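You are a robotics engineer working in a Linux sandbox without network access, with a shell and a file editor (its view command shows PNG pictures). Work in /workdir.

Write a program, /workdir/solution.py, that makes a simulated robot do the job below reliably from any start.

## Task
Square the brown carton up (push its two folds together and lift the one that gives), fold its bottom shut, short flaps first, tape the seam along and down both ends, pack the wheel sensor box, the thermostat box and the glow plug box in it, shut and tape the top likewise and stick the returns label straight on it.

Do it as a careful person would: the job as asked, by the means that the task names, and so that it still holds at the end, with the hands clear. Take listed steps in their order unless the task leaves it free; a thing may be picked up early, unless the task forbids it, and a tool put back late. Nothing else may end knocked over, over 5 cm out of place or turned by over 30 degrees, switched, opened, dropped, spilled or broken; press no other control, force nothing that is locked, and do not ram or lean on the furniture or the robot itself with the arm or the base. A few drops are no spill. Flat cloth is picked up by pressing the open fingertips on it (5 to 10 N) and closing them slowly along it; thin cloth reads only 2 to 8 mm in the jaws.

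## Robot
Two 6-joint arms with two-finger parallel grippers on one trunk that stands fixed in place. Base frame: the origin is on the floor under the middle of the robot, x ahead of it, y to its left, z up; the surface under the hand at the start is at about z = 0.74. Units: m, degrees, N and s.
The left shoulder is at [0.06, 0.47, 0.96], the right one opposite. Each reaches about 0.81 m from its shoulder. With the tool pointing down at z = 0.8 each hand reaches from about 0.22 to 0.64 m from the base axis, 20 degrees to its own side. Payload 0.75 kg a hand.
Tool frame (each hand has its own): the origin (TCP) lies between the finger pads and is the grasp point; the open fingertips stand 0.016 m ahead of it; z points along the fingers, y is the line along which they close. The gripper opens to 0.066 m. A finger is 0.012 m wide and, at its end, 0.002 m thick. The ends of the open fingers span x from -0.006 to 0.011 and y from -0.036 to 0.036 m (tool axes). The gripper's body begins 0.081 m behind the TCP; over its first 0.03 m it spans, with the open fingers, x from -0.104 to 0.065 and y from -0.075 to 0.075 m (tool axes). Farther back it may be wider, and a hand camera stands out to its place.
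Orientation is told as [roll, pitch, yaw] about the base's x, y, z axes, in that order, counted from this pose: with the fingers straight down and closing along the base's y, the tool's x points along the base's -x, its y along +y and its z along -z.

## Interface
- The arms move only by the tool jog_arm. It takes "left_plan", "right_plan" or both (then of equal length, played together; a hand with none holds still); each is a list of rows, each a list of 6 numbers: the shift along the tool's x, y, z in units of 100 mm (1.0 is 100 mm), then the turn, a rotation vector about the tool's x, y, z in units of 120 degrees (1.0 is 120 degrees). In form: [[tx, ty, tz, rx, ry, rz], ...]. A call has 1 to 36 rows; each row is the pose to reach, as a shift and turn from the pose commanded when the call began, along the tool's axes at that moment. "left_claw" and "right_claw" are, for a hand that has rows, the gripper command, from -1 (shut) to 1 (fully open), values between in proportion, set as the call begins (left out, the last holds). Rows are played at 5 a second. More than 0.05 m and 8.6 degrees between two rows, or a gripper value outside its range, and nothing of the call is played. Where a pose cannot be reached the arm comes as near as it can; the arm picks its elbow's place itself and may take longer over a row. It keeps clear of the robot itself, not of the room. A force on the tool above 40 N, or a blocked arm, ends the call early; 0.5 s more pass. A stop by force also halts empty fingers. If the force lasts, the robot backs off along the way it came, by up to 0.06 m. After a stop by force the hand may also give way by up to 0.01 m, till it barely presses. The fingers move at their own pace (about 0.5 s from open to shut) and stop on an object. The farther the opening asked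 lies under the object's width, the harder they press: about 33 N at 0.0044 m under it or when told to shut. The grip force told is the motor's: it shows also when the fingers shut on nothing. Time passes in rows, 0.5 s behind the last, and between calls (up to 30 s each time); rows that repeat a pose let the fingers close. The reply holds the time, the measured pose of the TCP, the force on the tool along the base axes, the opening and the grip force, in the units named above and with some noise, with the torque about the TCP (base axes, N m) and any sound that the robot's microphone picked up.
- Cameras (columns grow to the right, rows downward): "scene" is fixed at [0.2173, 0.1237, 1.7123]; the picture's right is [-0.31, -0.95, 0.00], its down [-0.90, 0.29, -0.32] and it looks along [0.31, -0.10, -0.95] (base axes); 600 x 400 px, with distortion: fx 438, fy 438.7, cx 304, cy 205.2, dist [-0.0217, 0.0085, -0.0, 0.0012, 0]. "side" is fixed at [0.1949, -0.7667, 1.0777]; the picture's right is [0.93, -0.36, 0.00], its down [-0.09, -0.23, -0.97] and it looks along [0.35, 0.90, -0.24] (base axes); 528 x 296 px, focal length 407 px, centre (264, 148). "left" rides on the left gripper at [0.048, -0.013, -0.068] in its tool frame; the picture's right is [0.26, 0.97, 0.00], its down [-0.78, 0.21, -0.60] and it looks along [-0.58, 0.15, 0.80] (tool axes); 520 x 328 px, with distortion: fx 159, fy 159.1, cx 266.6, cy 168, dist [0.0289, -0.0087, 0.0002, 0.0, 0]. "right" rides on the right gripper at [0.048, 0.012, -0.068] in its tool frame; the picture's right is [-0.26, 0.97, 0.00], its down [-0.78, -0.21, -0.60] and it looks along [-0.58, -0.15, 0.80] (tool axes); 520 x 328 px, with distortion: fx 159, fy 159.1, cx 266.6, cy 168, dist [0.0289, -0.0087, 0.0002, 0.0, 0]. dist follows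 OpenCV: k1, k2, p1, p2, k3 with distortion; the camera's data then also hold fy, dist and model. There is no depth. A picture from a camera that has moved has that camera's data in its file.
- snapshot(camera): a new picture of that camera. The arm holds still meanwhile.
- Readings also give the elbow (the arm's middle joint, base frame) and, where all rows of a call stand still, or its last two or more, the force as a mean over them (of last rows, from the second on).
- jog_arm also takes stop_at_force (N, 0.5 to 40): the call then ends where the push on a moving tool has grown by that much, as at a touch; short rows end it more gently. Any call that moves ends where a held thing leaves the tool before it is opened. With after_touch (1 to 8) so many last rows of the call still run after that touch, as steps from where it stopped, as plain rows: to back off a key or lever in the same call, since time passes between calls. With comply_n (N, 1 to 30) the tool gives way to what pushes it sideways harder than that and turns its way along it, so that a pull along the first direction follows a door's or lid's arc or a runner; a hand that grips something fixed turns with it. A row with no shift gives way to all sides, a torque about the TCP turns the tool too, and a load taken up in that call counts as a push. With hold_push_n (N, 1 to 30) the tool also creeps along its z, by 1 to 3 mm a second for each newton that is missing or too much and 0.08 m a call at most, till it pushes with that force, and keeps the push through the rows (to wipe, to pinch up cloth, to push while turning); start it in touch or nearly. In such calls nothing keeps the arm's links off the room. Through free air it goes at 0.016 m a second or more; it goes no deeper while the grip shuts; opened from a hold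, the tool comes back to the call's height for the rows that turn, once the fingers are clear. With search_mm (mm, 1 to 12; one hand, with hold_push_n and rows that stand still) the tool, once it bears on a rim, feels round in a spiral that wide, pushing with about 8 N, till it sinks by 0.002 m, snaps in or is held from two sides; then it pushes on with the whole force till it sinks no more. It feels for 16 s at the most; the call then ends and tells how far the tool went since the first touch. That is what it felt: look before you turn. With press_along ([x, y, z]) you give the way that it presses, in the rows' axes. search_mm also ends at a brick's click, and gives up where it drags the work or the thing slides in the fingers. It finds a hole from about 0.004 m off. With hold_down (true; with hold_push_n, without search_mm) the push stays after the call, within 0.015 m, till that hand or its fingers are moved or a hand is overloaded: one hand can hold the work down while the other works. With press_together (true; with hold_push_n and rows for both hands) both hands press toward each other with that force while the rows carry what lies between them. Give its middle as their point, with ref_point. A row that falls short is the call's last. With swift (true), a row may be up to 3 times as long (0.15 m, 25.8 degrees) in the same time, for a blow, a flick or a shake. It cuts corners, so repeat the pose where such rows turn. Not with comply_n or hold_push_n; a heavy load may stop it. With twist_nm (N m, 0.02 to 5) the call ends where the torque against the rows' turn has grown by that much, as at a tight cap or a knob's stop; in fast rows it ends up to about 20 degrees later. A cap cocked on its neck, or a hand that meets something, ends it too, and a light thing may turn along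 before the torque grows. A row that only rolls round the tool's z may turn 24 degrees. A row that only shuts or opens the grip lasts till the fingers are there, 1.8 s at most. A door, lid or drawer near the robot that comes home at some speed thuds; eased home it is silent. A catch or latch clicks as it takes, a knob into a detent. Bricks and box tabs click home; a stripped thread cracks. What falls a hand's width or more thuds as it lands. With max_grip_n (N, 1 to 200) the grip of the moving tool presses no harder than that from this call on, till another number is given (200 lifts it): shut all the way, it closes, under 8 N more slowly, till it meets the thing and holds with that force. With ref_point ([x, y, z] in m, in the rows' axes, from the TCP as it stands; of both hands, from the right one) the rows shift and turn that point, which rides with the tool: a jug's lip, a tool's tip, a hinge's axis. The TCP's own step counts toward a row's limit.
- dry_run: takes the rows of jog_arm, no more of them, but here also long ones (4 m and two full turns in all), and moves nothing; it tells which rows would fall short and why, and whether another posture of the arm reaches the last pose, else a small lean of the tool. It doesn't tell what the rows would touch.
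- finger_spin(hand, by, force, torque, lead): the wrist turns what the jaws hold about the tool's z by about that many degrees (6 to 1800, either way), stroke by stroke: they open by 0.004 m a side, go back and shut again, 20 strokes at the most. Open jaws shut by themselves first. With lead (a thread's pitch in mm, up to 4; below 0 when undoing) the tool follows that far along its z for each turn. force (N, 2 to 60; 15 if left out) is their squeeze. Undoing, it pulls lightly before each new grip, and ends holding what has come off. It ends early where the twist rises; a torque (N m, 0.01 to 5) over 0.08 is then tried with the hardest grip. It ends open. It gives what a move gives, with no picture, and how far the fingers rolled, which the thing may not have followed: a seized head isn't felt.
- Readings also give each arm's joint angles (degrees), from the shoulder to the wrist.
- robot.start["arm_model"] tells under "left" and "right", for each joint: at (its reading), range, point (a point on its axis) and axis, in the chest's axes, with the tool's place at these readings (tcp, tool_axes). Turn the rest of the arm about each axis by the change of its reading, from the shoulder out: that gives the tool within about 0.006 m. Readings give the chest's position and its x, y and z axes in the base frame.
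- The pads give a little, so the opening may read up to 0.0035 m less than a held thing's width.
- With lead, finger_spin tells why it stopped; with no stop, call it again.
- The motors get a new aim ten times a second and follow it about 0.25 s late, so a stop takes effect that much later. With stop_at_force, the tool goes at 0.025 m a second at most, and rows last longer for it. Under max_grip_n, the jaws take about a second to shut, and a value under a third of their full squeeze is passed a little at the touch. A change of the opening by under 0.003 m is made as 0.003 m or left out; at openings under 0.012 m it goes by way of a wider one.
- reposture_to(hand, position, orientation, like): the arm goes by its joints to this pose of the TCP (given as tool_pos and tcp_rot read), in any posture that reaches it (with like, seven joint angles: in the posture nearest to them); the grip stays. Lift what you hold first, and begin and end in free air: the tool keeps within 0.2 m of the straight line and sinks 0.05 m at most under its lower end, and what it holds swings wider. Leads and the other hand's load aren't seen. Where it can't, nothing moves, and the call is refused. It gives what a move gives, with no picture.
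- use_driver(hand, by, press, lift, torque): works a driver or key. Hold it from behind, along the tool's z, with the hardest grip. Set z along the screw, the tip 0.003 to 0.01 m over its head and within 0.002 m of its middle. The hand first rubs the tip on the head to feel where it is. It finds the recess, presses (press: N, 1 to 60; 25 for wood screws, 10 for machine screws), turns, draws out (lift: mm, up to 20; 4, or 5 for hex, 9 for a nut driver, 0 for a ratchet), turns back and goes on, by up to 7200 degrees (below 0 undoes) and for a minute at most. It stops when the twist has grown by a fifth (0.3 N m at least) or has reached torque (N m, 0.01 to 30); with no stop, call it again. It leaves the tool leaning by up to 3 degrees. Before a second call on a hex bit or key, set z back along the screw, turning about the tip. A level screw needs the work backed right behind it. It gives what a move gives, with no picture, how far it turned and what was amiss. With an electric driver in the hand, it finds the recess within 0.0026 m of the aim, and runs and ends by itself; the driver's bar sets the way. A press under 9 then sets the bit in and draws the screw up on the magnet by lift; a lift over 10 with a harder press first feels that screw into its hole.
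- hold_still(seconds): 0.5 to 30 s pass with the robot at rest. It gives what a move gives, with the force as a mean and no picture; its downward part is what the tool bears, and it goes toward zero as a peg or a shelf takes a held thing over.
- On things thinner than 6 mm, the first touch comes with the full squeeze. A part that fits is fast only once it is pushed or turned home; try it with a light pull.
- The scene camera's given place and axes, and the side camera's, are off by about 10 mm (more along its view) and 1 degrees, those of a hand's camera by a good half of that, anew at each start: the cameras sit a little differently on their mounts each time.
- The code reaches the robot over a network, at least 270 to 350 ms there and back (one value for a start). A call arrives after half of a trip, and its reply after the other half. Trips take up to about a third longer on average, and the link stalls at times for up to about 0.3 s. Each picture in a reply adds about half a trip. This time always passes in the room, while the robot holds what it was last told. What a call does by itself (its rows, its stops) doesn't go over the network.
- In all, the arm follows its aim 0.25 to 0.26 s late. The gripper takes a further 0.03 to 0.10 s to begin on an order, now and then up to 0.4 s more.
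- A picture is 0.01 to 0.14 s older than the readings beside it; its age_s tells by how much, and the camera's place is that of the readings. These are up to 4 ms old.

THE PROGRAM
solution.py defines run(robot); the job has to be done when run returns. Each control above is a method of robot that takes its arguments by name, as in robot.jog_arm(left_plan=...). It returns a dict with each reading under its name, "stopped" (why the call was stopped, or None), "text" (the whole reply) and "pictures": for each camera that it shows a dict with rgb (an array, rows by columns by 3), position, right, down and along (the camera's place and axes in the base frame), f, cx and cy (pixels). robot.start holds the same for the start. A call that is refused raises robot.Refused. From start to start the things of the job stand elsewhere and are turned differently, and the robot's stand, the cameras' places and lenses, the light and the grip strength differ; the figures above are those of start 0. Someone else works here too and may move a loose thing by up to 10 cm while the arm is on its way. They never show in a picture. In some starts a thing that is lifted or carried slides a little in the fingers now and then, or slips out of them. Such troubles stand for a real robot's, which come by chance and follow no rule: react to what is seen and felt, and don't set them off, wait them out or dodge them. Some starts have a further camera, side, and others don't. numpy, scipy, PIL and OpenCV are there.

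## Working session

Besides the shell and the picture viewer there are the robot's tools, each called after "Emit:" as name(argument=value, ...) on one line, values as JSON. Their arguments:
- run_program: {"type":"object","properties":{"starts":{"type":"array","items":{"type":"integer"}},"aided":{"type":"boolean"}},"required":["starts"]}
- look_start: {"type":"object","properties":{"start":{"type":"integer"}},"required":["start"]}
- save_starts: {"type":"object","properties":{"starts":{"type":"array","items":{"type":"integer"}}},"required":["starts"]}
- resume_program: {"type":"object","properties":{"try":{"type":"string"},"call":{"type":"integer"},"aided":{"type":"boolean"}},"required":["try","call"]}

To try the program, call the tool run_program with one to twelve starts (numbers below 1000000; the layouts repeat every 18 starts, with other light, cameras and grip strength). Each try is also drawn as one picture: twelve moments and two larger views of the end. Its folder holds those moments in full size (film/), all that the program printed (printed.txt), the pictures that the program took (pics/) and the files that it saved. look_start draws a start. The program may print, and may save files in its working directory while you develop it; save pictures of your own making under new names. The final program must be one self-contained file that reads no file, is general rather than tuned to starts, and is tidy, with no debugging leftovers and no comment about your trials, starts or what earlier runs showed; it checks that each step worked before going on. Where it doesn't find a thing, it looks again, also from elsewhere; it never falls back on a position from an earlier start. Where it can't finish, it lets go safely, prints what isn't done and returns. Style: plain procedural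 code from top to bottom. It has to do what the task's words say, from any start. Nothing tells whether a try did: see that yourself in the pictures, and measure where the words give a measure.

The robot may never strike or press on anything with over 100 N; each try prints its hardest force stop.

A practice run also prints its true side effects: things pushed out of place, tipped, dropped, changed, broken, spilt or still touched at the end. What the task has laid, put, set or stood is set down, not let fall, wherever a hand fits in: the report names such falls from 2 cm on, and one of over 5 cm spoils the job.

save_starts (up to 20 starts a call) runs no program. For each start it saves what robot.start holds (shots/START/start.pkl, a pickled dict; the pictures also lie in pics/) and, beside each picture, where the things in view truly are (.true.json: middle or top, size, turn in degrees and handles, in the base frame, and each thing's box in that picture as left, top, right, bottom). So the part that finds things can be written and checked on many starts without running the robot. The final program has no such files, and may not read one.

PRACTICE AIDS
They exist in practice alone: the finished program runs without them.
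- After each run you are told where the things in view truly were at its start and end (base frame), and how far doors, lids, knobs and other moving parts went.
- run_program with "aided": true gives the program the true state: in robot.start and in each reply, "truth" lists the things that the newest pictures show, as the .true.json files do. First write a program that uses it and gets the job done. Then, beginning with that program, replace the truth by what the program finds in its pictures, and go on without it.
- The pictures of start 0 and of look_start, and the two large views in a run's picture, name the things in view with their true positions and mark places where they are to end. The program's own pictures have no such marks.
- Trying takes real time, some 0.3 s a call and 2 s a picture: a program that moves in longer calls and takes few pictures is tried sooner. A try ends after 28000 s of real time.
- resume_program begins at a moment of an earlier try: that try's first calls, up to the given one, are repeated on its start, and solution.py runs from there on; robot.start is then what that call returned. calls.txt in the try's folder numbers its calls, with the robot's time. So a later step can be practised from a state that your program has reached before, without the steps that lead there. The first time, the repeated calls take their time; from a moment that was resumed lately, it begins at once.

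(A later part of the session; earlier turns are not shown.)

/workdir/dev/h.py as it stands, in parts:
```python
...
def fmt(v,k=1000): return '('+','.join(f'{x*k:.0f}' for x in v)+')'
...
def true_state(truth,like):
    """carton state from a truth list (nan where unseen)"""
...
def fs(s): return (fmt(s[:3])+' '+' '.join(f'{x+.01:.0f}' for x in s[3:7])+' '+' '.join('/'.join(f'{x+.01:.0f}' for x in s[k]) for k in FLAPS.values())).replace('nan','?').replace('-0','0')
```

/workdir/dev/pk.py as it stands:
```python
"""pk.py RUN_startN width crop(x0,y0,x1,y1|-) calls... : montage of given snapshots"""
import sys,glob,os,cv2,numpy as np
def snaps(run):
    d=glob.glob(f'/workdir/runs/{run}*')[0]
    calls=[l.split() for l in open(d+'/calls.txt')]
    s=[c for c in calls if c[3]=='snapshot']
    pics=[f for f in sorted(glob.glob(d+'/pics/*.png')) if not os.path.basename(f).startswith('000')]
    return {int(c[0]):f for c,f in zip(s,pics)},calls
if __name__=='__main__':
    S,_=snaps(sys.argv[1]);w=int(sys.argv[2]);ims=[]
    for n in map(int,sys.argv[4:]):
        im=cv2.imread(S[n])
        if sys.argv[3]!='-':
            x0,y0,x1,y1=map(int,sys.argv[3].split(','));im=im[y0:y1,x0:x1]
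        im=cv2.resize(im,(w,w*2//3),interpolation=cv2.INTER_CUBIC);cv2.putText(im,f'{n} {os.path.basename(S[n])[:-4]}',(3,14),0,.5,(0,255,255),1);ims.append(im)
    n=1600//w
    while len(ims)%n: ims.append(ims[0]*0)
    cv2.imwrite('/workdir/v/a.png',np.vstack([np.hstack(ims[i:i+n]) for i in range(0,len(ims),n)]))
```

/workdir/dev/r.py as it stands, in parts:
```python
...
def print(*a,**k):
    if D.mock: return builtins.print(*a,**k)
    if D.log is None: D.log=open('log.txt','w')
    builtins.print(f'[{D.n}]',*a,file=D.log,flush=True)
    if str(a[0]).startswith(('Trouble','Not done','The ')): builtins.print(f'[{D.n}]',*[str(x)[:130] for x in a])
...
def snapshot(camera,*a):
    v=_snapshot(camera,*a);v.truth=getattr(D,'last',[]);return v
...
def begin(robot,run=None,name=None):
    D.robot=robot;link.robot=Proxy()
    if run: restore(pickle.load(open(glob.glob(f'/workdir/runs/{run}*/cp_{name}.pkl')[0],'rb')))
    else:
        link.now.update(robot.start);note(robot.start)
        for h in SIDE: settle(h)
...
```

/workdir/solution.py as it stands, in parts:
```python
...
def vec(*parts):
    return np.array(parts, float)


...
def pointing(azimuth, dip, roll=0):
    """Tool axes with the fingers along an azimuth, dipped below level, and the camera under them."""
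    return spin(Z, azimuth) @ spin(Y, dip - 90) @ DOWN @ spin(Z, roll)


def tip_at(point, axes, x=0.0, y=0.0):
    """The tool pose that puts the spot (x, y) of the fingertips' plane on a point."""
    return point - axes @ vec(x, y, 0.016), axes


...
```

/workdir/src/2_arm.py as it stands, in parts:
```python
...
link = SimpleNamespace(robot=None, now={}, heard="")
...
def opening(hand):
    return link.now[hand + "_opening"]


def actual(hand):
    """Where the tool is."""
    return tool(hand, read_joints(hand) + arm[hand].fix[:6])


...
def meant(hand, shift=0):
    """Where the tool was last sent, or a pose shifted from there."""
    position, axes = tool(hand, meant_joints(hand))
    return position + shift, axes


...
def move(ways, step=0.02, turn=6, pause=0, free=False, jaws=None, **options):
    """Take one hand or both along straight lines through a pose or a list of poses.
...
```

```bash
cd /workdir; cmp solution.py dev/solution_180.py && echo same; sed -n 1,150p src/5_carton.py; awk '{printf "%s:%s:%s ",$1,$2,substr($4,1,4)}' runs/180_start562/calls.txt | cut -c1-2500
```

```text
same
# ---------------------------------------------------------------- squaring and turning the carton

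# Where the carton stands (x, y, yaw) while it is folded, taped, packed and labelled.
WORK = (0.433, -0.051, 38.5)


def level_frame(state):
    """The carton's middle, and level axes with y along its seam."""
    return state[:3].copy(), spin(Z, state[YAW])


def upper_flaps():
    return FLAPS[round(cos(things["carton"].state[PITCH]))]


def sheared(state, angle):
    """The state of the lying carton once its short walls have swung to an angle."""
    other = state.copy()
    other[:3] += spin(Z, state[YAW])[:, 1] * WIDE / 2 * (cos(state[SHEAR]) - cos(angle))
    other[SHEAR] = angle
    return on_bench("carton", other)


def pin_pose(state, inward, height, dip=43):
    """The left fingertips, flat, at the edge of the lying carton's lowest flap."""
    middle, axes = level_frame(sheared(state, 90))
    spot = vec(-LONG_HINGE - FLAP + inward, -0.035, BENCH + height - middle[2])
    return compose((middle, axes), tip_at(spot, pointing(-27, dip, -90), y=0.002))


def lifting_way(state, first, last, gap=0.0):
    """The right fingers' way as they push the right fold toward the left one and lift it."""
    middle, axes = level_frame(sheared(state, 90))
    way = []
    for angle in np.linspace(first, last, 1 + int(abs(last - first) / 4)):
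        lean = np.interp(angle, (0, 20, 60, 90), (3, 15, 50, 55))
        fold = spin(X, -angle) @ vec(np.interp(angle, (60, 90), (0, 0.035)), -0.167, -0.004)
        press = vec(0, np.interp(angle, (2, 15), (0.003, 0.015)), np.interp(angle, (2, 30), (0.01, 0.003)))
        spot = vec(-0.07, -0.123, -WIDE / 2) + fold + spin(X, -max(angle, 90 - lean)) @ (press - Z * gap)
        way.append(compose((middle, axes), tip_at(spot, pointing(90, 90 - lean), x=-0.006)))
    return way


def squaring_ways(state):
    beside = lifting_way(state, state[SHEAR], state[SHEAR], 0.016)
    return {"left": [pin_pose(state, -0.016, 0.04, 47), pin_pose(state, -0.015, -0.003, 47), pin_pose(state, -0.015, 0.009)],
            "right": [shifted(beside[0], Z * 0.06)] + beside + lifting_way(state, state[SHEAR], 133)[::5]}


def room_to_square(state):
    """How much room there is for the hands and for the flat carton itself."""
    middle, axes = level_frame(state)
    spots = middle + np.array(list(product(np.linspace(-0.137, 0.137, 9), np.linspace(-0.205, 0.205, 13), [0.01]))) @ axes.T
    return min(*[room(hand, way, 0, ("carton", *BOXES)) for hand, way in squaring_ways(state).items()],
               *[(distance(spots, block).min() - 0.009) / 2 for name in ("gun", "feeder", "leaflet") for block in blocks(name)])


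def dragging_way(hand, start, end, axes, turn=0):
    """Fingertips press on a spot and drag it to another. They aim beyond both, as the arm gives, more so at long reach."""
    sink = Z * np.interp(norm((start - shoulder(hand))[:2]), (0.27, 0.55), (0.006, 0.012))
    beyond = end + (end - start) * 0.01 / max(norm(end - start), 0.008)
    spots = [start + Z * 0.05, start - sink, beyond - sink, end - sink / 3, end + Z * 0.05]
    return [tip_at(spot, spin(Z, turn * (k > 1)) @ axes, x=0.006) for k, spot in enumerate(spots)]


def drag(name, hand, jaws, stroke):
    """Drag a thing with one hand. stroke gives the spot to press on, its shift and its turn."""
    def plan():
        spot, shift, turn = stroke()
        leans = product(heading(spot - shoulder(hand)) - turn / 2 + vec(0, 30, -30), (60, 80, 50, 40))
        return {hand: roomiest(hand, [dragging_way(hand, spot, spot + shift, pointing(*lean), turn) for lean in leans], jaws, [name])}

    move(approach(name, plan, jaws), step=0.008, free=True)
    _, shift, turn = stroke()
    things[name].state += np.r_[shift, 0, 0, turn]


def slide_flat():
    """Drag the flat carton to where there is room to square it."""
    state = things["carton"].state
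    goals = [np.r_[x, y, state[2:YAW], yaw, state[SHEAR:]]
             for x, yaw, y in product((0.48, 0.47, 0.49, 0.46, 0.5), (0, -5, 3, -10, 6, 9), np.arange(-0.03, 0.06, 0.02))]
    goal = max(goals, key=lambda goal: min(room_to_square(goal), 0.003))

    def plan():
        spots = {hand: [middle + axes @ vec(-0.02, 0.11 * SIDE[hand], 0.003) for middle, axes in map(level_frame, (state, goal))]
                 for hand in SIDE}
        return {hand: dragging_way(hand, *spots[hand], pointing(-30 * SIDE[hand], 70)) for hand in SIDE}

    for _ in range(4):
        near = (abs(state - goal)[[0, 1, YAW]] < (0.012, 0.025, 4)).all()
        if state[SHEAR] > 10 or near and room_to_square(state) > -0.003:
            return
        move(approach("carton", plan, 0.02, BOXES), step=0.008, free=True)
        state[:] = goal
        look("carton")
    raise Trouble("there is no room to square the carton")


def pin_lower_layer(state):
    """Feel for the bench, then set the left fingertips on the strip of the lowest flap that sticks out."""
    def height():
        position, axes = actual("left")
        return (position + axes @ vec(0, 0.002, 0.016))[2] - BENCH

    move({"left": pin_pose(state, -0.015, 0.01, 47)}, step=0.01, free=True)
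    move({"left": pin_pose(state, -0.015, -0.007, 47)}, step=0.005)
    bench = height()
    move({"left": pin_pose(state, -0.015, bench + 0.009)}, free=True)
    move({"left": pin_pose(state, -0.01, bench + 0.0065)}, free=True)
    inward, sink = 0.015 * (state[SHEAR] > 20), 0.046 * norm((meant("left")[0] - shoulder("left"))[:2])**2 - 0.003
    move({"left": [pin_pose(state, inward + x, bench + z) for x, z in ((0.004, 0.0065), (0.01, 0), (0.007, -sink))]}, step=0.003)


def square_up():
    """Push the right fold in against the pinned lower layer, lift it, and hold it past upright till it stays square."""
    state = things["carton"].state
    seek("carton", [sheared(state, angle) for angle in ((2,) if state[SHEAR] < 10 else (2, 45, 65, 85))])
    slide_flat()
    if state[SHEAR] > 70 and room_to_square(state) < -0.003:
        carry(0.49, 0.05, 90, 0)
    ways = approach("carton", lambda: squaring_ways(state), 0, BOXES)
    start, farthest = state.copy(), 134.5 if state[SHEAR] < 75 else 138
    pin_lower_layer(start)
    try:
        move({"right": ways["right"][:2]}, step=0.01, free=True)
        state[:] = sheared(start, 90)
        move({"right": lifting_way(start, start[SHEAR], farthest)}, step=0.015)
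        call("hold_still", seconds=20)
        move({"right": lifting_way(start, farthest, 70)}, free=True)
    finally:
        back = -level_frame(start)[1][:, 0]
        move({"left": [meant("left", back * x + Z * z) for x, z in ((0.005, 0.014), (0.022, 0.02), (0.035, 0.07))]},
             step=0.008, free=True)
    call("hold_still", seconds=3)
    look("carton", SIDE, [sheared(start, angle) for angle in (2, 70, 90)])
    if not 86 - job.failures < state[SHEAR] < 98:
        raise Trouble("the carton did not stay square")


def carton_way(x, y, pitch, yaw):
    """Poses that lift the carton just off the bench, turn it and set it down at a place."""
    start = things["carton"].state
    way, changing = [pose_of(start)], [0, 1, PITCH, YAW]
    for share in np.linspace(0, 1, 10):
        state = start.copy()
        state[changing] += ((x, y, pitch, yaw) - start[changing]) * np.clip(share * vec(1.2, 1.5, 1, 1.5) - [0.2, 0, 0, 0], 0, 1)
        way.append(shifted(pose_of(on_bench("carton", state)), Z * 0.014))
    return way + [shifted(way[-1], -Z * 0.015)]

1:2.7:jog_ 2:7.2:jog_ 3:7.6:snap 4:24.5:jog_ 5:24.9:snap 6:30.8:jog_ 7:31.2:snap 8:33.3:jog_ 9:33.7:snap 10:37.5:jog_ 11:39.0:repo 12:41.6:jog_ 13:42.0:snap 14:45.4:jog_ 15:46.8:repo 16:50.5:jog_ 17:50.9:snap 18:54.8:jog_ 19:55.1:snap 20:57.5:jog_ 21:57.9:snap 22:66.2:jog_ 23:67.5:jog_ 24:67.9:snap 25:70.4:jog_ 26:70.8:snap 27:75.3:jog_ 28:77.6:jog_ 29:78.0:snap 30:84.0:jog_ 31:84.5:snap 32:86.6:jog_ 33:86.9:snap 34:90.8:jog_ 35:92.2:repo 36:94.9:jog_ 37:95.3:snap 38:99.2:jog_ 39:100.5:repo 40:104.3:jog_ 41:104.7:snap 42:108.8:jog_ 43:109.2:snap 44:111.5:jog_ 45:111.9:snap 46:120.9:jog_ 47:122.6:jog_ 48:123.0:snap 49:125.6:jog_ 50:126.0:snap 51:130.5:jog_ 52:137.8:snap 53:143.8:jog_ 54:148.1:jog_ 55:150.0:jog_ 56:154.1:jog_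 57:154.5:snap 58:155.1:snap 59:155.7:snap 60:163.9:jog_ 61:164.3:snap 62:167.8:jog_ 63:170.2:jog_ 64:171.7:repo 65:173.9:jog_ 66:175.6:jog_ 67:178.1:jog_ 68:178.4:snap 69:179.1:snap 70:179.7:snap 71:183.5:jog_ 72:185.2:jog_ 73:186.4:jog_ 74:187.5:jog_ 75:190.6:jog_ 76:193.1:jog_ 77:201.1:jog_ 78:221.9:hold 79:226.2:jog_ 80:229.5:jog_ 81:233.4:hold 82:233.8:snap 83:234.4:snap 84:235.0:snap 85:255.2:hold 86:257.5:jog_ 87:258.0:snap 88:270.1:jog_ 89:272.4:jog_ 90:274.1:jog_ 91:274.5:snap 92:275.1:snap 93:275.6:snap 94:279.3:jog_ 95:280.6:jog_ 96:281.0:snap 97:281.6:snap 98:282.1:snap 99:286.0:jog_ 100:287.3:jog_ 101:287.7:snap 102:288.2:snap 103:288.9:snap 104:298.5:hold 105:298.9:snap 106:309.0:jog_ 107:310.2:jog_ 108:310.7:snap 109:311.3:snap 110:311.8:snap 111:323.1:hold 112:323.5:snap 113:333.4:jog_ 114:334.7:jog_ 115:335.1:snap 116:335.7:snap 117:336.3:snap 118:347.3:hold 119:347.7:snap 120:357.9:jog_ 121:359.2:jog_ 122:359.6:snap 123:360.2:snap 124:360.8:snap 125:371.5:hold 126:371.8:snap 127:382.5:jog_ 128:386.2:jog_ 129:388.7:jog_ 130:395.9:jog_ 131:397.3:repo 132:399.4:jog_ 133:399.7:snap 134:400.3:snap 135:400.9:snap 136:412.7:hold 137:415.0:jog_ 138:417.3:jog_ 139:417.7:snap 140:429.2:jog_ 141:430.6:repo 142:434.5:jog_ 143:436.6:jog_ 144:437.9:repo 145:441.8:jog_ 146:442.2:snap 147:456.8:jog_ 148:458.9:jog_ 149:459.3:snap 150:471.9:jog_ 151:472.2:snap 152:487.7:jog_ 153:489.5:jog_ 154:491.6:jog_ 155:492.0:snap 156:506.4:jog_ 157:506.7:snap 158:521.8:jog_ 159:524.7:hold 
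```

View /workdir/runs/180_start562/film.png

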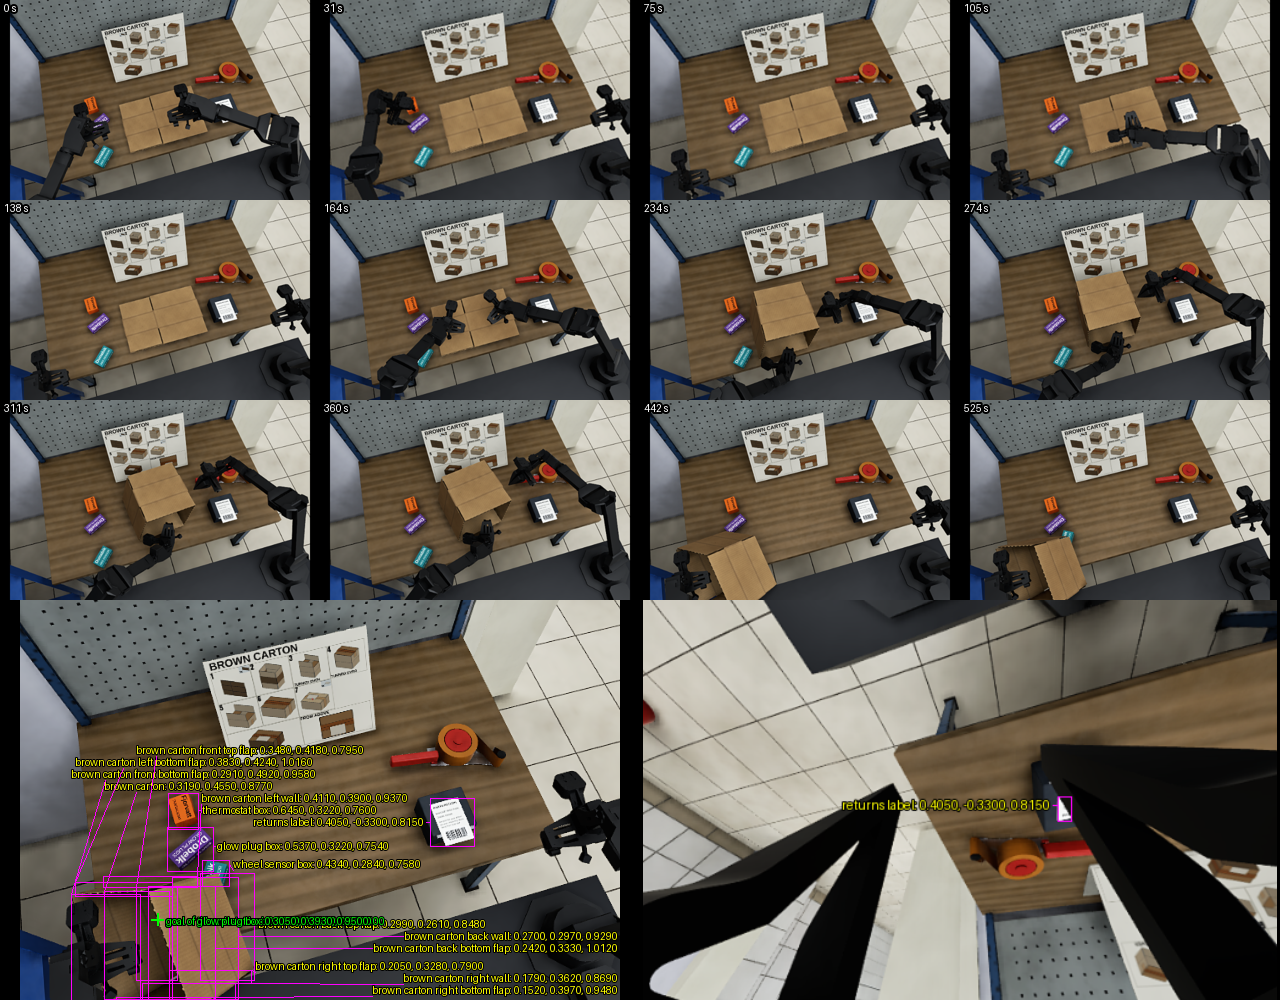

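```bash
cd /workdir; python3 dev/pk.py 180_start562 530 - 82 83 84 87 92 93 101 102 103; sed -n 71,90p runs/180_start562/calls.txt | cut -c1-200; cat dev/peek.py dev/off.py
```

```text
71 183.5 s jog_arm
72 185.2 s jog_arm
73 186.4 s jog_arm
74 187.5 s jog_arm
75 190.6 s jog_arm
76 193.1 s jog_arm
77 201.1 s jog_arm
78 221.9 s hold_still
79 226.2 s jog_arm
80 229.5 s jog_arm
81 233.4 s hold_still
82 233.8 s snapshot
83 234.4 s snapshot
84 235.0 s snapshot
85 255.2 s hold_still
86 257.5 s jog_arm
87 258.0 s snapshot
88 270.1 s jog_arm
89 272.4 s jog_arm
90 274.1 s jog_arm
exec(open('/workdir/dev/r.py').read())
def run(robot):
    T=[]
    for c in ['scene','left','right','side']:
        try: r=robot.snapshot(camera=c);T+=r['truth']
        except Exception as e: pass
    like=vec(0,0,0,0,180,-50);s=true_state(T,like);builtins.print('carton',fs(s))
    G={t['name']:t for t in T}
    if 'red tape gun' in G:
        r_,p=true_gun(G['red tape gun'],*level_frame(s));builtins.print('roller',fmt(r_),fmt(p,1))
    r=robot.start;builtins.print(*[f"{k}={r[k]}" for k in r if "moment" in k or "rot" in k or 'force' in k or 'opening' in k or 'tool_pos' in k])
"""views from the pictures of a self-contained run, with the calibration of an aided survey of the same start"""
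exec(open('/workdir/dev/h.py').read())
import json
sys.path.insert(0,'/workdir/dev')
from pk import snaps
MOUNT={}
def calibrate(run):
    for h in SIDE: MOUNT[h]=load(sorted(glob.glob(f'/workdir/runs/{run}/s0*_{h}.png'))[0]).mount
    restore(pickle.load(open(f'/workdir/runs/{run}/cp_1.pkl','rb')))
def set_hand(h,f):
    j=json.load(open(f[:-4]+'.json'));R=Rotation.from_matrix(np.c_[j['right'],j['down'],j['along']]).as_matrix()
    p,R=compose((vec(*j['position']),R),inverse(MOUNT[h]));R=Rotation.from_matrix(R).as_matrix()
    q=max(postures(h,(p,R)),key=lambda q:q[4])
    link.now.update({h+'_tool_pos':p,h+'_tcp_rot':Rotation.from_matrix(R@DOWN).as_euler('xyz',degrees=True),h+'_joint angles':np.insert(q,2,0)})
def views_at(S,calls):
    cams=[S[n].split('_')[-1][:-4] for n in calls]
    for n,c in zip(calls,cams):
        if c in SIDE: set_hand(c,S[n])
    out=[]
    for n,c in zip(calls,cams):
        pic={**json.load(open(S[n][:-4]+'.json')),'rgb':cv2.imread(S[n])[:,:,::-1]};link.robot=Still(pic);v=snapshot(c);v.rgb=pic['rgb'];v.name=str(n);out.append(v)
    return out
```

View /workdir/v/a.png

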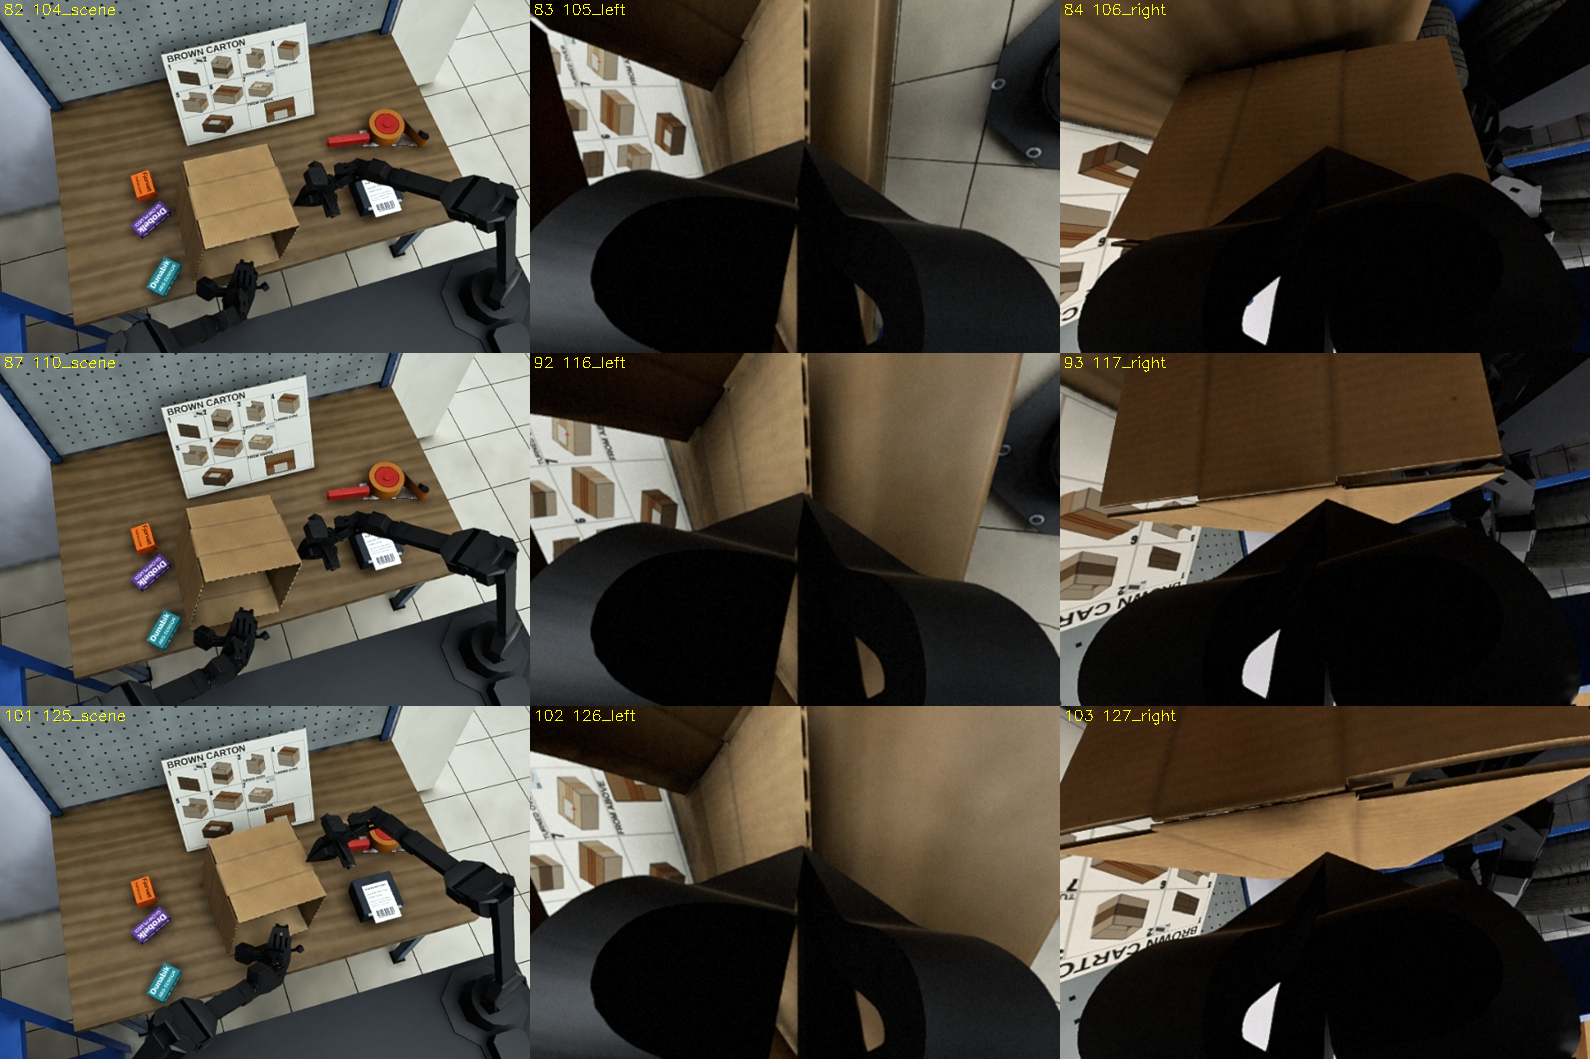

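```bash
cd /workdir; cat > dev/wedge.py <<'E'
exec(open('/workdir/dev/r.py').read())
def peek(robot,tag):
    T=[]
    for c in ['scene','left','right']: T+=robot.snapshot(camera=c)['truth']
    builtins.print(tag,fs(true_state(T,vec(0,0,0,0,90,0))),'o',opening('left'),'g',link.now['left_finger_force'],'F',link.now['left_contact_force'],'tip',fmt(actual('left')[0]+actual('left')[1][:,2]*.016))
def trial(robot,width):
    begin(robot);peek(robot,'before')
    back=-X
    move({"left": [meant("left", back * x + Z * z) for x, z in ((0.005, 0.006), (0.022, 0.012), (0.035, 0.062))]},step=0.008, free=True, jaws=width)
    peek(robot,'after')
E
printf "exec(open('/workdir/dev/wedge.py').read())\ndef run(robot): trial(robot,0.016)\n" > solution.py; sed -n 60,200p src/2_arm.py
```

```text
    if span >= upper + fore:
        return []
    crook = np.degrees(np.arctan2(LINKS[1, 0], LINKS[1, 2]))
    elbow = np.degrees(np.arccos((span**2 - upper**2 - fore**2) / (2 * upper * fore))) + crook
    lean = np.degrees(np.arccos(wrist[2] / span)
                      - np.arccos((span**2 + upper**2 - fore**2) / (2 * upper * span))) - crook
    m = (spin(Z, heading(wrist)) @ spin(Y, lean + elbow)).T @ pose[1]
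    a, b, c = heading(m[:, 2]), np.degrees(np.arccos(min(m[2, 2], 1))), heading(m[2] * [-1, 1, 0])
    s = -SIDE[hand]
    return [vec(s * heading(wrist), lean, elbow, s * wrap(a + k), b * cos(k), s * wrap(c + k)) for k in (0, 180)]


def posture_near(hand, pose, q):
    found = [q + wrap(other - q) for other in postures(hand, pose)]
    if not found:
        raise Trouble(f"a pose is out of the {hand} hand's reach")
    return min(found, key=lambda other: abs(other - q).sum())


def read_pose(hand):
    angles = link.now[hand + "_tcp_rot"]
    return vec(*link.now[hand + "_tool_pos"]), Rotation.from_euler("xyz", angles, degrees=True).as_matrix() @ DOWN


def read_joints(hand):
    """The joint readings, refined by the finer reading of the tool's pose."""
    coarse = np.delete(link.now[hand + "_joint angles"], 2)
    return posture_near(hand, read_pose(hand), coarse) if postures(hand, read_pose(hand)) else coarse


def opening(hand):
    return link.now[hand + "_opening"]


def actual(hand):
    """Where the tool is."""
    return tool(hand, read_joints(hand) + arm[hand].fix[:6])


def meant_joints(hand):
    return arm[hand].q + arm[hand].fix[:6]


def meant(hand, shift=0):
    """Where the tool was last sent, or a pose shifted from there."""
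    position, axes = tool(hand, meant_joints(hand))
    return position + shift, axes


def gravity(hand, q):
    """The torque that the weights of an arm and its load put on each joint."""
    points, axes, frame = chain(hand, q)
    weights = [(1, 7.8, (points[1] + points[2]) / 2), (2, 7.8, (points[2] + points[3]) / 2),
               (4, 9.8, points[4] + frame[:, 2] * 0.08)]
    weights += [(5, arm[hand].weight, points[6] + frame @ ball[:3]) for ball in arm[hand].held[:1]]
    return vec(*[sum(weight * np.cross(axes[j], middle - points[j])[2]
                     for last, weight, middle in weights if j <= last) for j in range(6)])


def aim_for(hand, q, lag):
    """The joint angles to aim at so that the soft joints, with their sag and friction, come to read q."""
    torque = gravity(hand, q)
    sag = torque * vec(0, 0.18, 0.08, 0.5, 0.35, 0.5)
    friction = vec(0.19, 0.54, 0.14, 0.2, 0.25, 0.2) + abs(torque) * vec(0, 0.075, 0.075, 0.1, 0.15, 0)
    return q + sag + lag * friction


def settle(hand):
    """Take the readings of a hand that hangs free as the start of its next move."""
    arm[hand].q = read_joints(hand)
    arm[hand].aim = aim_for(hand, arm[hand].q, arm[hand].lag)


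def rows_between(hand, aim, end):
    """How many rows a step takes. A heavily loaded shoulder stalls unless it lifts slowly."""
    a, b = tool(hand, aim), tool(hand, end)
    fastest = np.interp(abs(gravity(hand, aim)[1]), (10.5, 11.7, 12.5), (9, 2, 0.35))
    return 1 + int(max(norm(b[0] - a[0]) / 0.047, norm(turn_between(a[1], b[1])) / 8.2,
                       abs(aim - end).max() / 12, (aim - end)[1] / fastest))


def follow(paths, **options):
    """Play lists of postures, one for each hand, as rows."""
    rows = {hand: [(arm[hand].q, arm[hand].lag, arm[hand].aim)] for hand in paths}
    for step in zip(*paths.values()):
        ends = {}
        for hand, q in zip(paths, step):
            q = q - arm[hand].fix[:6]
            before, lag, aim = rows[hand][-1]
            lag = np.clip(lag + (q - before) / 0.08, -1, 1)
            ends[hand] = q, lag, aim, aim_for(hand, q, lag)
        parts = max(rows_between(hand, *ends[hand][2:]) for hand in paths)
        for hand, (q, lag, aim, end) in ends.items():
            rows[hand] += [(q, lag, between) for between in np.linspace(aim, end, parts + 1)[1:]]
    for first in range(1, max(map(len, rows.values())), ROWS):
        for hand in paths:
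            origin, frame = tool(hand, arm[hand].aim)
            poses = [tool(hand, aim) for _, _, aim in rows[hand][first:first + ROWS]]
            options[hand + "_plan"] = [np.r_[(position - origin) @ frame * 10, turn_between(frame, axes) / 120].tolist()
                                       for position, axes in poses]
        reply = call("jog_arm", **options)
        if reply["stopped"] or "out of reach" in reply["text"]:
            for hand in paths:
                arm[hand].lag = -np.tanh(gravity(hand, read_joints(hand)))
                settle(hand)
            reason = reply["stopped"] or "a move fell short"
            raise (Bump if "force" in reason or "blocked" in reason else Trouble)(reason)
        for hand in paths:
            arm[hand].q, arm[hand].lag, arm[hand].aim = rows[hand][first:first + ROWS][-1]


def swing(hand, path):
    """Follow postures with one arm. Rows cannot take the wrist through straight, so there it goes by its joints."""
    path = [q for q in path[:-1] if abs(q - arm[hand].fix[:6])[4] > 4] + [path[-1]]
    for side, part in groupby(path, key=lambda q: q[4] > arm[hand].fix[4]):
        part = list(part)
        if side != (arm[hand].q[4] > 0):
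            q = part[0] - arm[hand].fix[:6]
            aim = aim_for(hand, q, arm[hand].lag)
            position, axes = tool(hand, aim)
            call("reposture_to", hand=hand, position=position.tolist(), like=np.insert(q, 2, 0).tolist(),
                 orientation=Rotation.from_matrix(axes @ DOWN).as_euler("xyz", degrees=True).tolist())
            arm[hand].q, arm[hand].aim = q, aim
        follow({hand: part})


def claw(width):
    return float(np.clip(width / 0.033 - 1, -1, 1))


def move(ways, step=0.02, turn=6, pause=0, free=False, jaws=None, **options):
    """Take one hand or both along straight lines through a pose or a list of poses.

    With free, the hands are known to end in free air. jaws is the opening to set.
    """
    paths = {hand: [meant_joints(hand)] for hand in ways}
    for stage in zip(*[way if isinstance(way, list) else [way] for way in ways.values()]):
        legs = {hand: (tool(hand, paths[hand][-1]), pose) for hand, pose in zip(ways, stage)}
        count = 1 + int(max(max(norm(b[0] - a[0]) / step, norm(turn_between(a[1], b[1])) / turn)
                            for a, b in legs.values()))
        for (hand, (a, b)), k in product(legs.items(), range(count)):
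```

Emit:
resume_program(try="180_start562", call=79, aided=true)

```text
start 562: the program ran to its end; ended at 233 s after 7 calls; force stops 0; side effects: returns carton front bottom is still touched; picture: runs/181_start562/film.png
truly, at the start (base frame, m): brown carton middle [0.48, 0.065, 0.742], turned -90.0 degrees; wheel sensor box middle [0.359, 0.312, 0.758], turned -42.0 degrees; brown carton inside top [0.435, 0.065, 0.828], turned -90.0 degrees; thermostat box middle [0.645, 0.322, 0.76], turned -175.0 degrees; glow plug box middle [0.538, 0.305, 0.754], turned 118.0 degrees; returns label middle [0.405, -0.33, 0.815], turned -90.0 degrees; brown carton back bottom flap middle [0.386, -0.105, 0.752], turned to 0.0 degrees (shut 90.0, open 0.0); brown carton right bottom flap middle [0.39, -0.14, 0.745], turned to -0.0 degrees (shut 90.0, open 0.0); brown carton back wall middle [0.48, -0.105, 0.752], turned to 178.0 degrees (shut 90.0, open 0.0); brown carton front bottom flap middle [0.386, 0.065, 0.742], turned to 0.0 degrees (shut 90.0, open 0.0); brown carton left bottom flap middle [0.39, 0.1, 0.749], turned to 0.0 degrees (shut 90.0, open 0.0); brown carton left wall middle [0.48, 0.1, 0.749], turned to 2.0 degrees (shut 90.0, open 0.0); brown carton back top flap middle [0.574, -0.105, 0.752], turned to 0.0 degrees (shut 90.0, open 0.0); label feeder middle [0.431, -0.33, 0.777], turned -90.0 degrees; brown carton front top flap middle [0.574, 0.065, 0.742], turned to 0.0 degrees (shut 90.0, open 0.0); brown carton left top flap middle [0.57, 0.1, 0.749], turned to 0.0 degrees (shut 90.0, open 0.0)
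truly, at the end (base frame, m): brown carton middle [0.437, 0.12, 0.765], turned -89.0 degrees; wheel sensor box middle [0.359, 0.315, 0.758], turned -42.0 degrees; brown carton inside top [0.404, 0.114, 0.857], turned -89.0 degrees; thermostat box middle [0.645, 0.322, 0.76], turned -175.0 degrees; glow plug box middle [0.537, 0.322, 0.754], turned 119.0 degrees; returns label middle [0.405, -0.33, 0.815], turned -90.0 degrees; brown carton front bottom flap middle [0.344, 0.117, 0.777], turned to 0.4 degrees (shut 90.0, open 0.0); brown carton right wall middle [0.451, -0.01, 0.844], turned to 87.7 degrees (shut 90.0, open 0.0); brown carton right bottom flap middle [0.362, -0.011, 0.855], turned to 1.1 degrees (shut 90.0, open 0.0); brown carton right top flap middle [0.54, -0.007, 0.832], turned to 0.0 degrees (shut 90.0, open 0.0); brown carton back bottom flap middle [0.367, 0.101, 0.949], turned to -0.9 degrees (shut 90.0, open 0.0); brown carton left bottom flap middle [0.357, 0.23, 0.869], turned to 1.3 degrees (shut 90.0, open 0.0); brown carton back wall middle [0.46, 0.104, 0.936], turned to 92.3 degrees (shut 90.0, open 0.0); brown carton left wall middle [0.446, 0.234, 0.858], turned to 87.7 degrees (shut 90.0, open 0.0); brown carton back top flap middle [0.553, 0.107, 0.924], turned to 0.0 degrees (shut 90.0, open 0.0); brown carton front top flap middle [0.53, 0.123, 0.753], turned to 0.7 degrees (shut 90.0, open 0.0)
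truly, parts that move: brown carton back bottom flap turns from 90 (shut) to 0 (open) degrees: 0 at the start, -0.9 to 0 on the way, -0.9 at the end; brown carton right bottom flap turns from 90 (shut) to 0 (open) degrees: -0 at the start, -0 to 1.1 on the way, 1.1 at the end; brown carton back wall turns from 90 (shut) to 0 (open) degrees: 178 at the start, 45 to 178 on the way, 92.3 at the end; brown carton front bottom flap turns from 90 (shut) to 0 (open) degrees: 0 at the start, -0.1 to 0.4 on the way, 0.4 at the end; brown carton left bottom flap turns from 90 (shut) to 0 (open) degrees: 0 at the start, 0 to 3.2 on the way, 1.3 at the end; brown carton left wall turns from 90 (shut) to 0 (open) degrees: 2 at the start, 2 to 135 on the way, 87.7 at the end; brown carton back top flap turns from 90 (shut) to 0 (open) degrees: 0 at the start, 0 to 0 on the way, 0 at the end; brown carton front top flap turns from 90 (shut) to 0 (open) degrees: 0 at the start, 0 to 0.7 on the way, 0.7 at the end
before (484,118,828) 0 90 1 93 1/1/-1/0 ?/0/0/0 o 0.0 g 18.9 F [-1.6, 6.8, 14.8] tip (354,74,745)
after (448,112,851) 3 97 1 88 1/1/-1/0 ?/0/0/1 o 0.0161 g 0.2 F [2.9, -5.1, -6.6] tip (315,78,790)
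```

```bash
cd /workdir; ls runs/181_start562/pics runs/181_start562/film | head -40; python3 - <<'E'
import cv2,glob,numpy as np
f=sorted(glob.glob('/workdir/runs/181_start562/pics/*_left.png'))[-2:]+sorted(glob.glob('/workdir/runs/181_start562/pics/*_scene.png'))[-1:]
o=[]
for p in f:
    im=cv2.imread(p);im=im[80:240,170:340] if 'left' in p else im[220:380,190:360]
    im=np.clip((im/255.)**.6*255,0,255).astype(np.uint8);o.append(cv2.resize(im,None,fx=3,fy=3,interpolation=cv2.INTER_CUBIC))
cv2.imwrite('/workdir/v/a.png',np.hstack(o))
E
```

```text
runs/181_start562/film:
00_0s.png
01_24s.png
02_45s.png
03_58s.png
04_75s.png
05_99s.png
06_112s.png
07_138s.png
08_164s.png
09_183s.png
10_227s.png
11_233s.png

runs/181_start562/pics:
104_scene.json
104_scene.png
105_left.json
105_left.png
106_right.json
106_right.png
108_scene.json
108_scene.png
109_left.json
109_left.png
110_right.json
110_right.png
```

View /workdir/v/a.png

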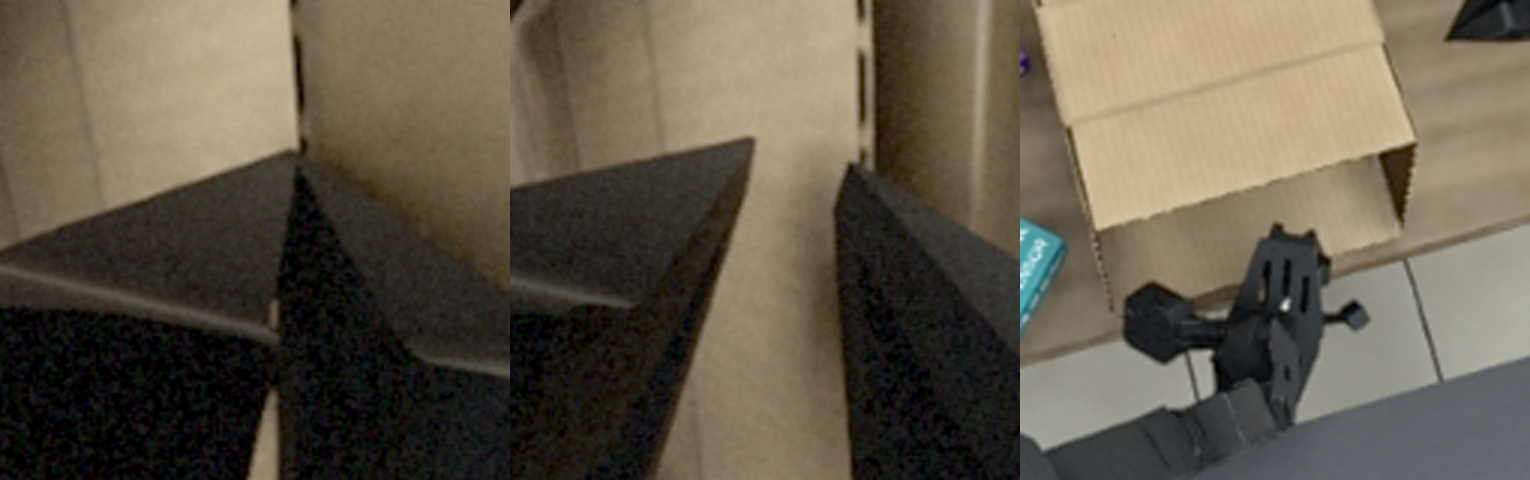

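```bash
cd /workdir; cat >> dev/wedge.py <<'E'
def held(robot):
    begin(robot);peek(robot,'before')
    A=pointing(90,45)
    move({'right':[meant('right',Z*.07),tip_at(vec(.45,.012,.95),A,-.006),tip_at(vec(.45,.012,.903),A,-.006)]},step=.01)
    builtins.print(link.now['right_contact_force'],fmt(actual('right')[0]));peek(robot,'pressed')
    for x,z in((.005,.006),(.008,.003),(.009,.003),(.013,.05)):
        move({"left": meant("left", -X * x + Z * z)},step=0.008);peek(robot,'step')
E
sed -i 's/trial(robot,0.016)/held(robot)/' solution.py
```

```text
(no output)
```

Emit:
resume_program(try="180_start562", call=79, aided=true)

```text
start 562: the program ran to its end; ended at 248 s after 23 calls; force stops 0; side effects: returns carton right is still touched; returns carton front bottom is still touched; picture: runs/182_start562/film.png
truly, at the start (base frame, m): brown carton middle [0.48, 0.065, 0.742], turned -90.0 degrees; wheel sensor box middle [0.359, 0.312, 0.758], turned -42.0 degrees; brown carton inside top [0.435, 0.065, 0.828], turned -90.0 degrees; thermostat box middle [0.645, 0.322, 0.76], turned -175.0 degrees; glow plug box middle [0.538, 0.305, 0.754], turned 118.0 degrees; returns label middle [0.405, -0.33, 0.815], turned -90.0 degrees; brown carton back bottom flap middle [0.386, -0.105, 0.752], turned to 0.0 degrees (shut 90.0, open 0.0); brown carton right bottom flap middle [0.39, -0.14, 0.745], turned to -0.0 degrees (shut 90.0, open 0.0); brown carton back wall middle [0.48, -0.105, 0.752], turned to 178.0 degrees (shut 90.0, open 0.0); brown carton front bottom flap middle [0.386, 0.065, 0.742], turned to 0.0 degrees (shut 90.0, open 0.0); brown carton left bottom flap middle [0.39, 0.1, 0.749], turned to 0.0 degrees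 (shut 90.0, open 0.0); brown carton left wall middle [0.48, 0.1, 0.749], turned to 2.0 degrees (shut 90.0, open 0.0); brown carton back top flap middle [0.574, -0.105, 0.752], turned to 0.0 degrees (shut 90.0, open 0.0); label feeder middle [0.431, -0.33, 0.777], turned -90.0 degrees; brown carton front top flap middle [0.574, 0.065, 0.742], turned to 0.0 degrees (shut 90.0, open 0.0); brown carton left top flap middle [0.57, 0.1, 0.749], turned to 0.0 degrees (shut 90.0, open 0.0)
truly, at the end (base frame, m): brown carton middle [0.447, 0.134, 0.767], turned -94.0 degrees; wheel sensor box middle [0.359, 0.315, 0.758], turned -42.0 degrees; brown carton inside top [0.416, 0.13, 0.859], turned -94.0 degrees; thermostat box middle [0.645, 0.322, 0.76], turned -175.0 degrees; glow plug box middle [0.537, 0.322, 0.754], turned 119.0 degrees; returns label middle [0.405, -0.33, 0.815], turned -90.0 degrees; brown carton right wall middle [0.452, 0.013, 0.845], turned to 94.6 degrees (shut 90.0, open 0.0); brown carton front bottom flap middle [0.355, 0.14, 0.783], turned to 1.9 degrees (shut 90.0, open 0.0); brown carton right bottom flap middle [0.363, 0.019, 0.858], turned to 1.1 degrees (shut 90.0, open 0.0); brown carton right top flap middle [0.541, 0.008, 0.831], turned to 0.0 degrees (shut 90.0, open 0.0); brown carton back wall middle [0.474, 0.135, 0.938], turned to 85.4 degrees (shut 90.0, open 0.0); brown carton back bottom flap middle [0.381, 0.14, 0.953], turned to -0.9 degrees (shut 90.0, open 0.0); brown carton back top flap middle [0.566, 0.13, 0.924], turned to 0.0 degrees (shut 90.0, open 0.0); brown carton left bottom flap middle [0.38, 0.26, 0.874], turned to 1.2 degrees (shut 90.0, open 0.0); brown carton front top flap middle [0.54, 0.129, 0.754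], turned to 2.4 degrees (shut 90.0, open 0.0); brown carton left wall middle [0.469, 0.256, 0.861], turned to 94.6 degrees (shut 90.0, open 0.0)
truly, parts that move: brown carton back bottom flap turns from 90 (shut) to 0 (open) degrees: 0 at the start, -0.9 to 0 on the way, -0.9 at the end; brown carton right bottom flap turns from 90 (shut) to 0 (open) degrees: -0 at the start, -0 to 1.1 on the way, 1.1 at the end; brown carton back wall turns from 90 (shut) to 0 (open) degrees: 178 at the start, 81.1 to 178 on the way, 85.4 at the end; brown carton front bottom flap turns from 90 (shut) to 0 (open) degrees: 0 at the start, 0 to 2 on the way, 1.9 at the end; brown carton left bottom flap turns from 90 (shut) to 0 (open) degrees: 0 at the start, 0 to 1.3 on the way, 1.2 at the end; brown carton left wall turns from 90 (shut) to 0 (open) degrees: 2 at the start, 2 to 98.9 on the way, 94.6 at the end; brown carton back top flap turns from 90 (shut) to 0 (open) degrees: 0 at the start, 0 to 0 on the way, 0 at the end; brown carton front top flap turns from 90 (shut) to 0 (open) degrees: 0 at the start, 0 to 2.4 on the way, 2.4 at the end
before (484,118,828) 0 90 1 93 1/1/-1/0 ?/0/0/0 o 0.0 g 18.9 F [-1.6, 6.8, 14.8] tip (354,74,745)
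[2.3, 0.7, 8.2] (451,-1,929)
pressed (484,122,828) 0 90 1 96 1/1/-1/0 ?/0/0/0 o 0.0 g 18.7 F [-0.6, 5.5, 13.9] tip (354,74,745)
step (479,123,828) 0 90 2 95 1/1/-1/0 ?/0/0/0 o 0.0 g 18.7 F [7.4, -6.3, -1.4] tip (351,75,745)
step (471,124,828) 0 90 2 95 1/1/-1/0 ?/0/0/0 o 0.0 g 18.2 F [7.4, -5.9, -2.2] tip (343,77,745)
step (461,125,828) 0 90 2 94 1/1/-1/0 ?/0/0/0 o 0.0 g 18.7 F [8.3, -5.3, -4.7] tip (334,79,745)
step (460,134,853) 4 99 -4 95 1/1/-1/2 ?/0/0/2 o 0.0 g 18.6 F [1.7, -4.5, -6.3] tip (314,78,788)
```

```bash
cd /workdir; python3 - <<'E'
p='dev/wedge.py';s=open(p).read()
s=s.replace("A=pointing(90,45)","A=pointing(90,60)").replace("vec(.45,.012,.95)","vec(.47,.06,.96)").replace("vec(.45,.012,.903)","vec(.47,.06,.895)").replace("(.009,.003),(.013,.05)","(.009,.003),(.013,0),(0,.05)")
open(p,'w').write(s)
E
```

```text
(no output)
```

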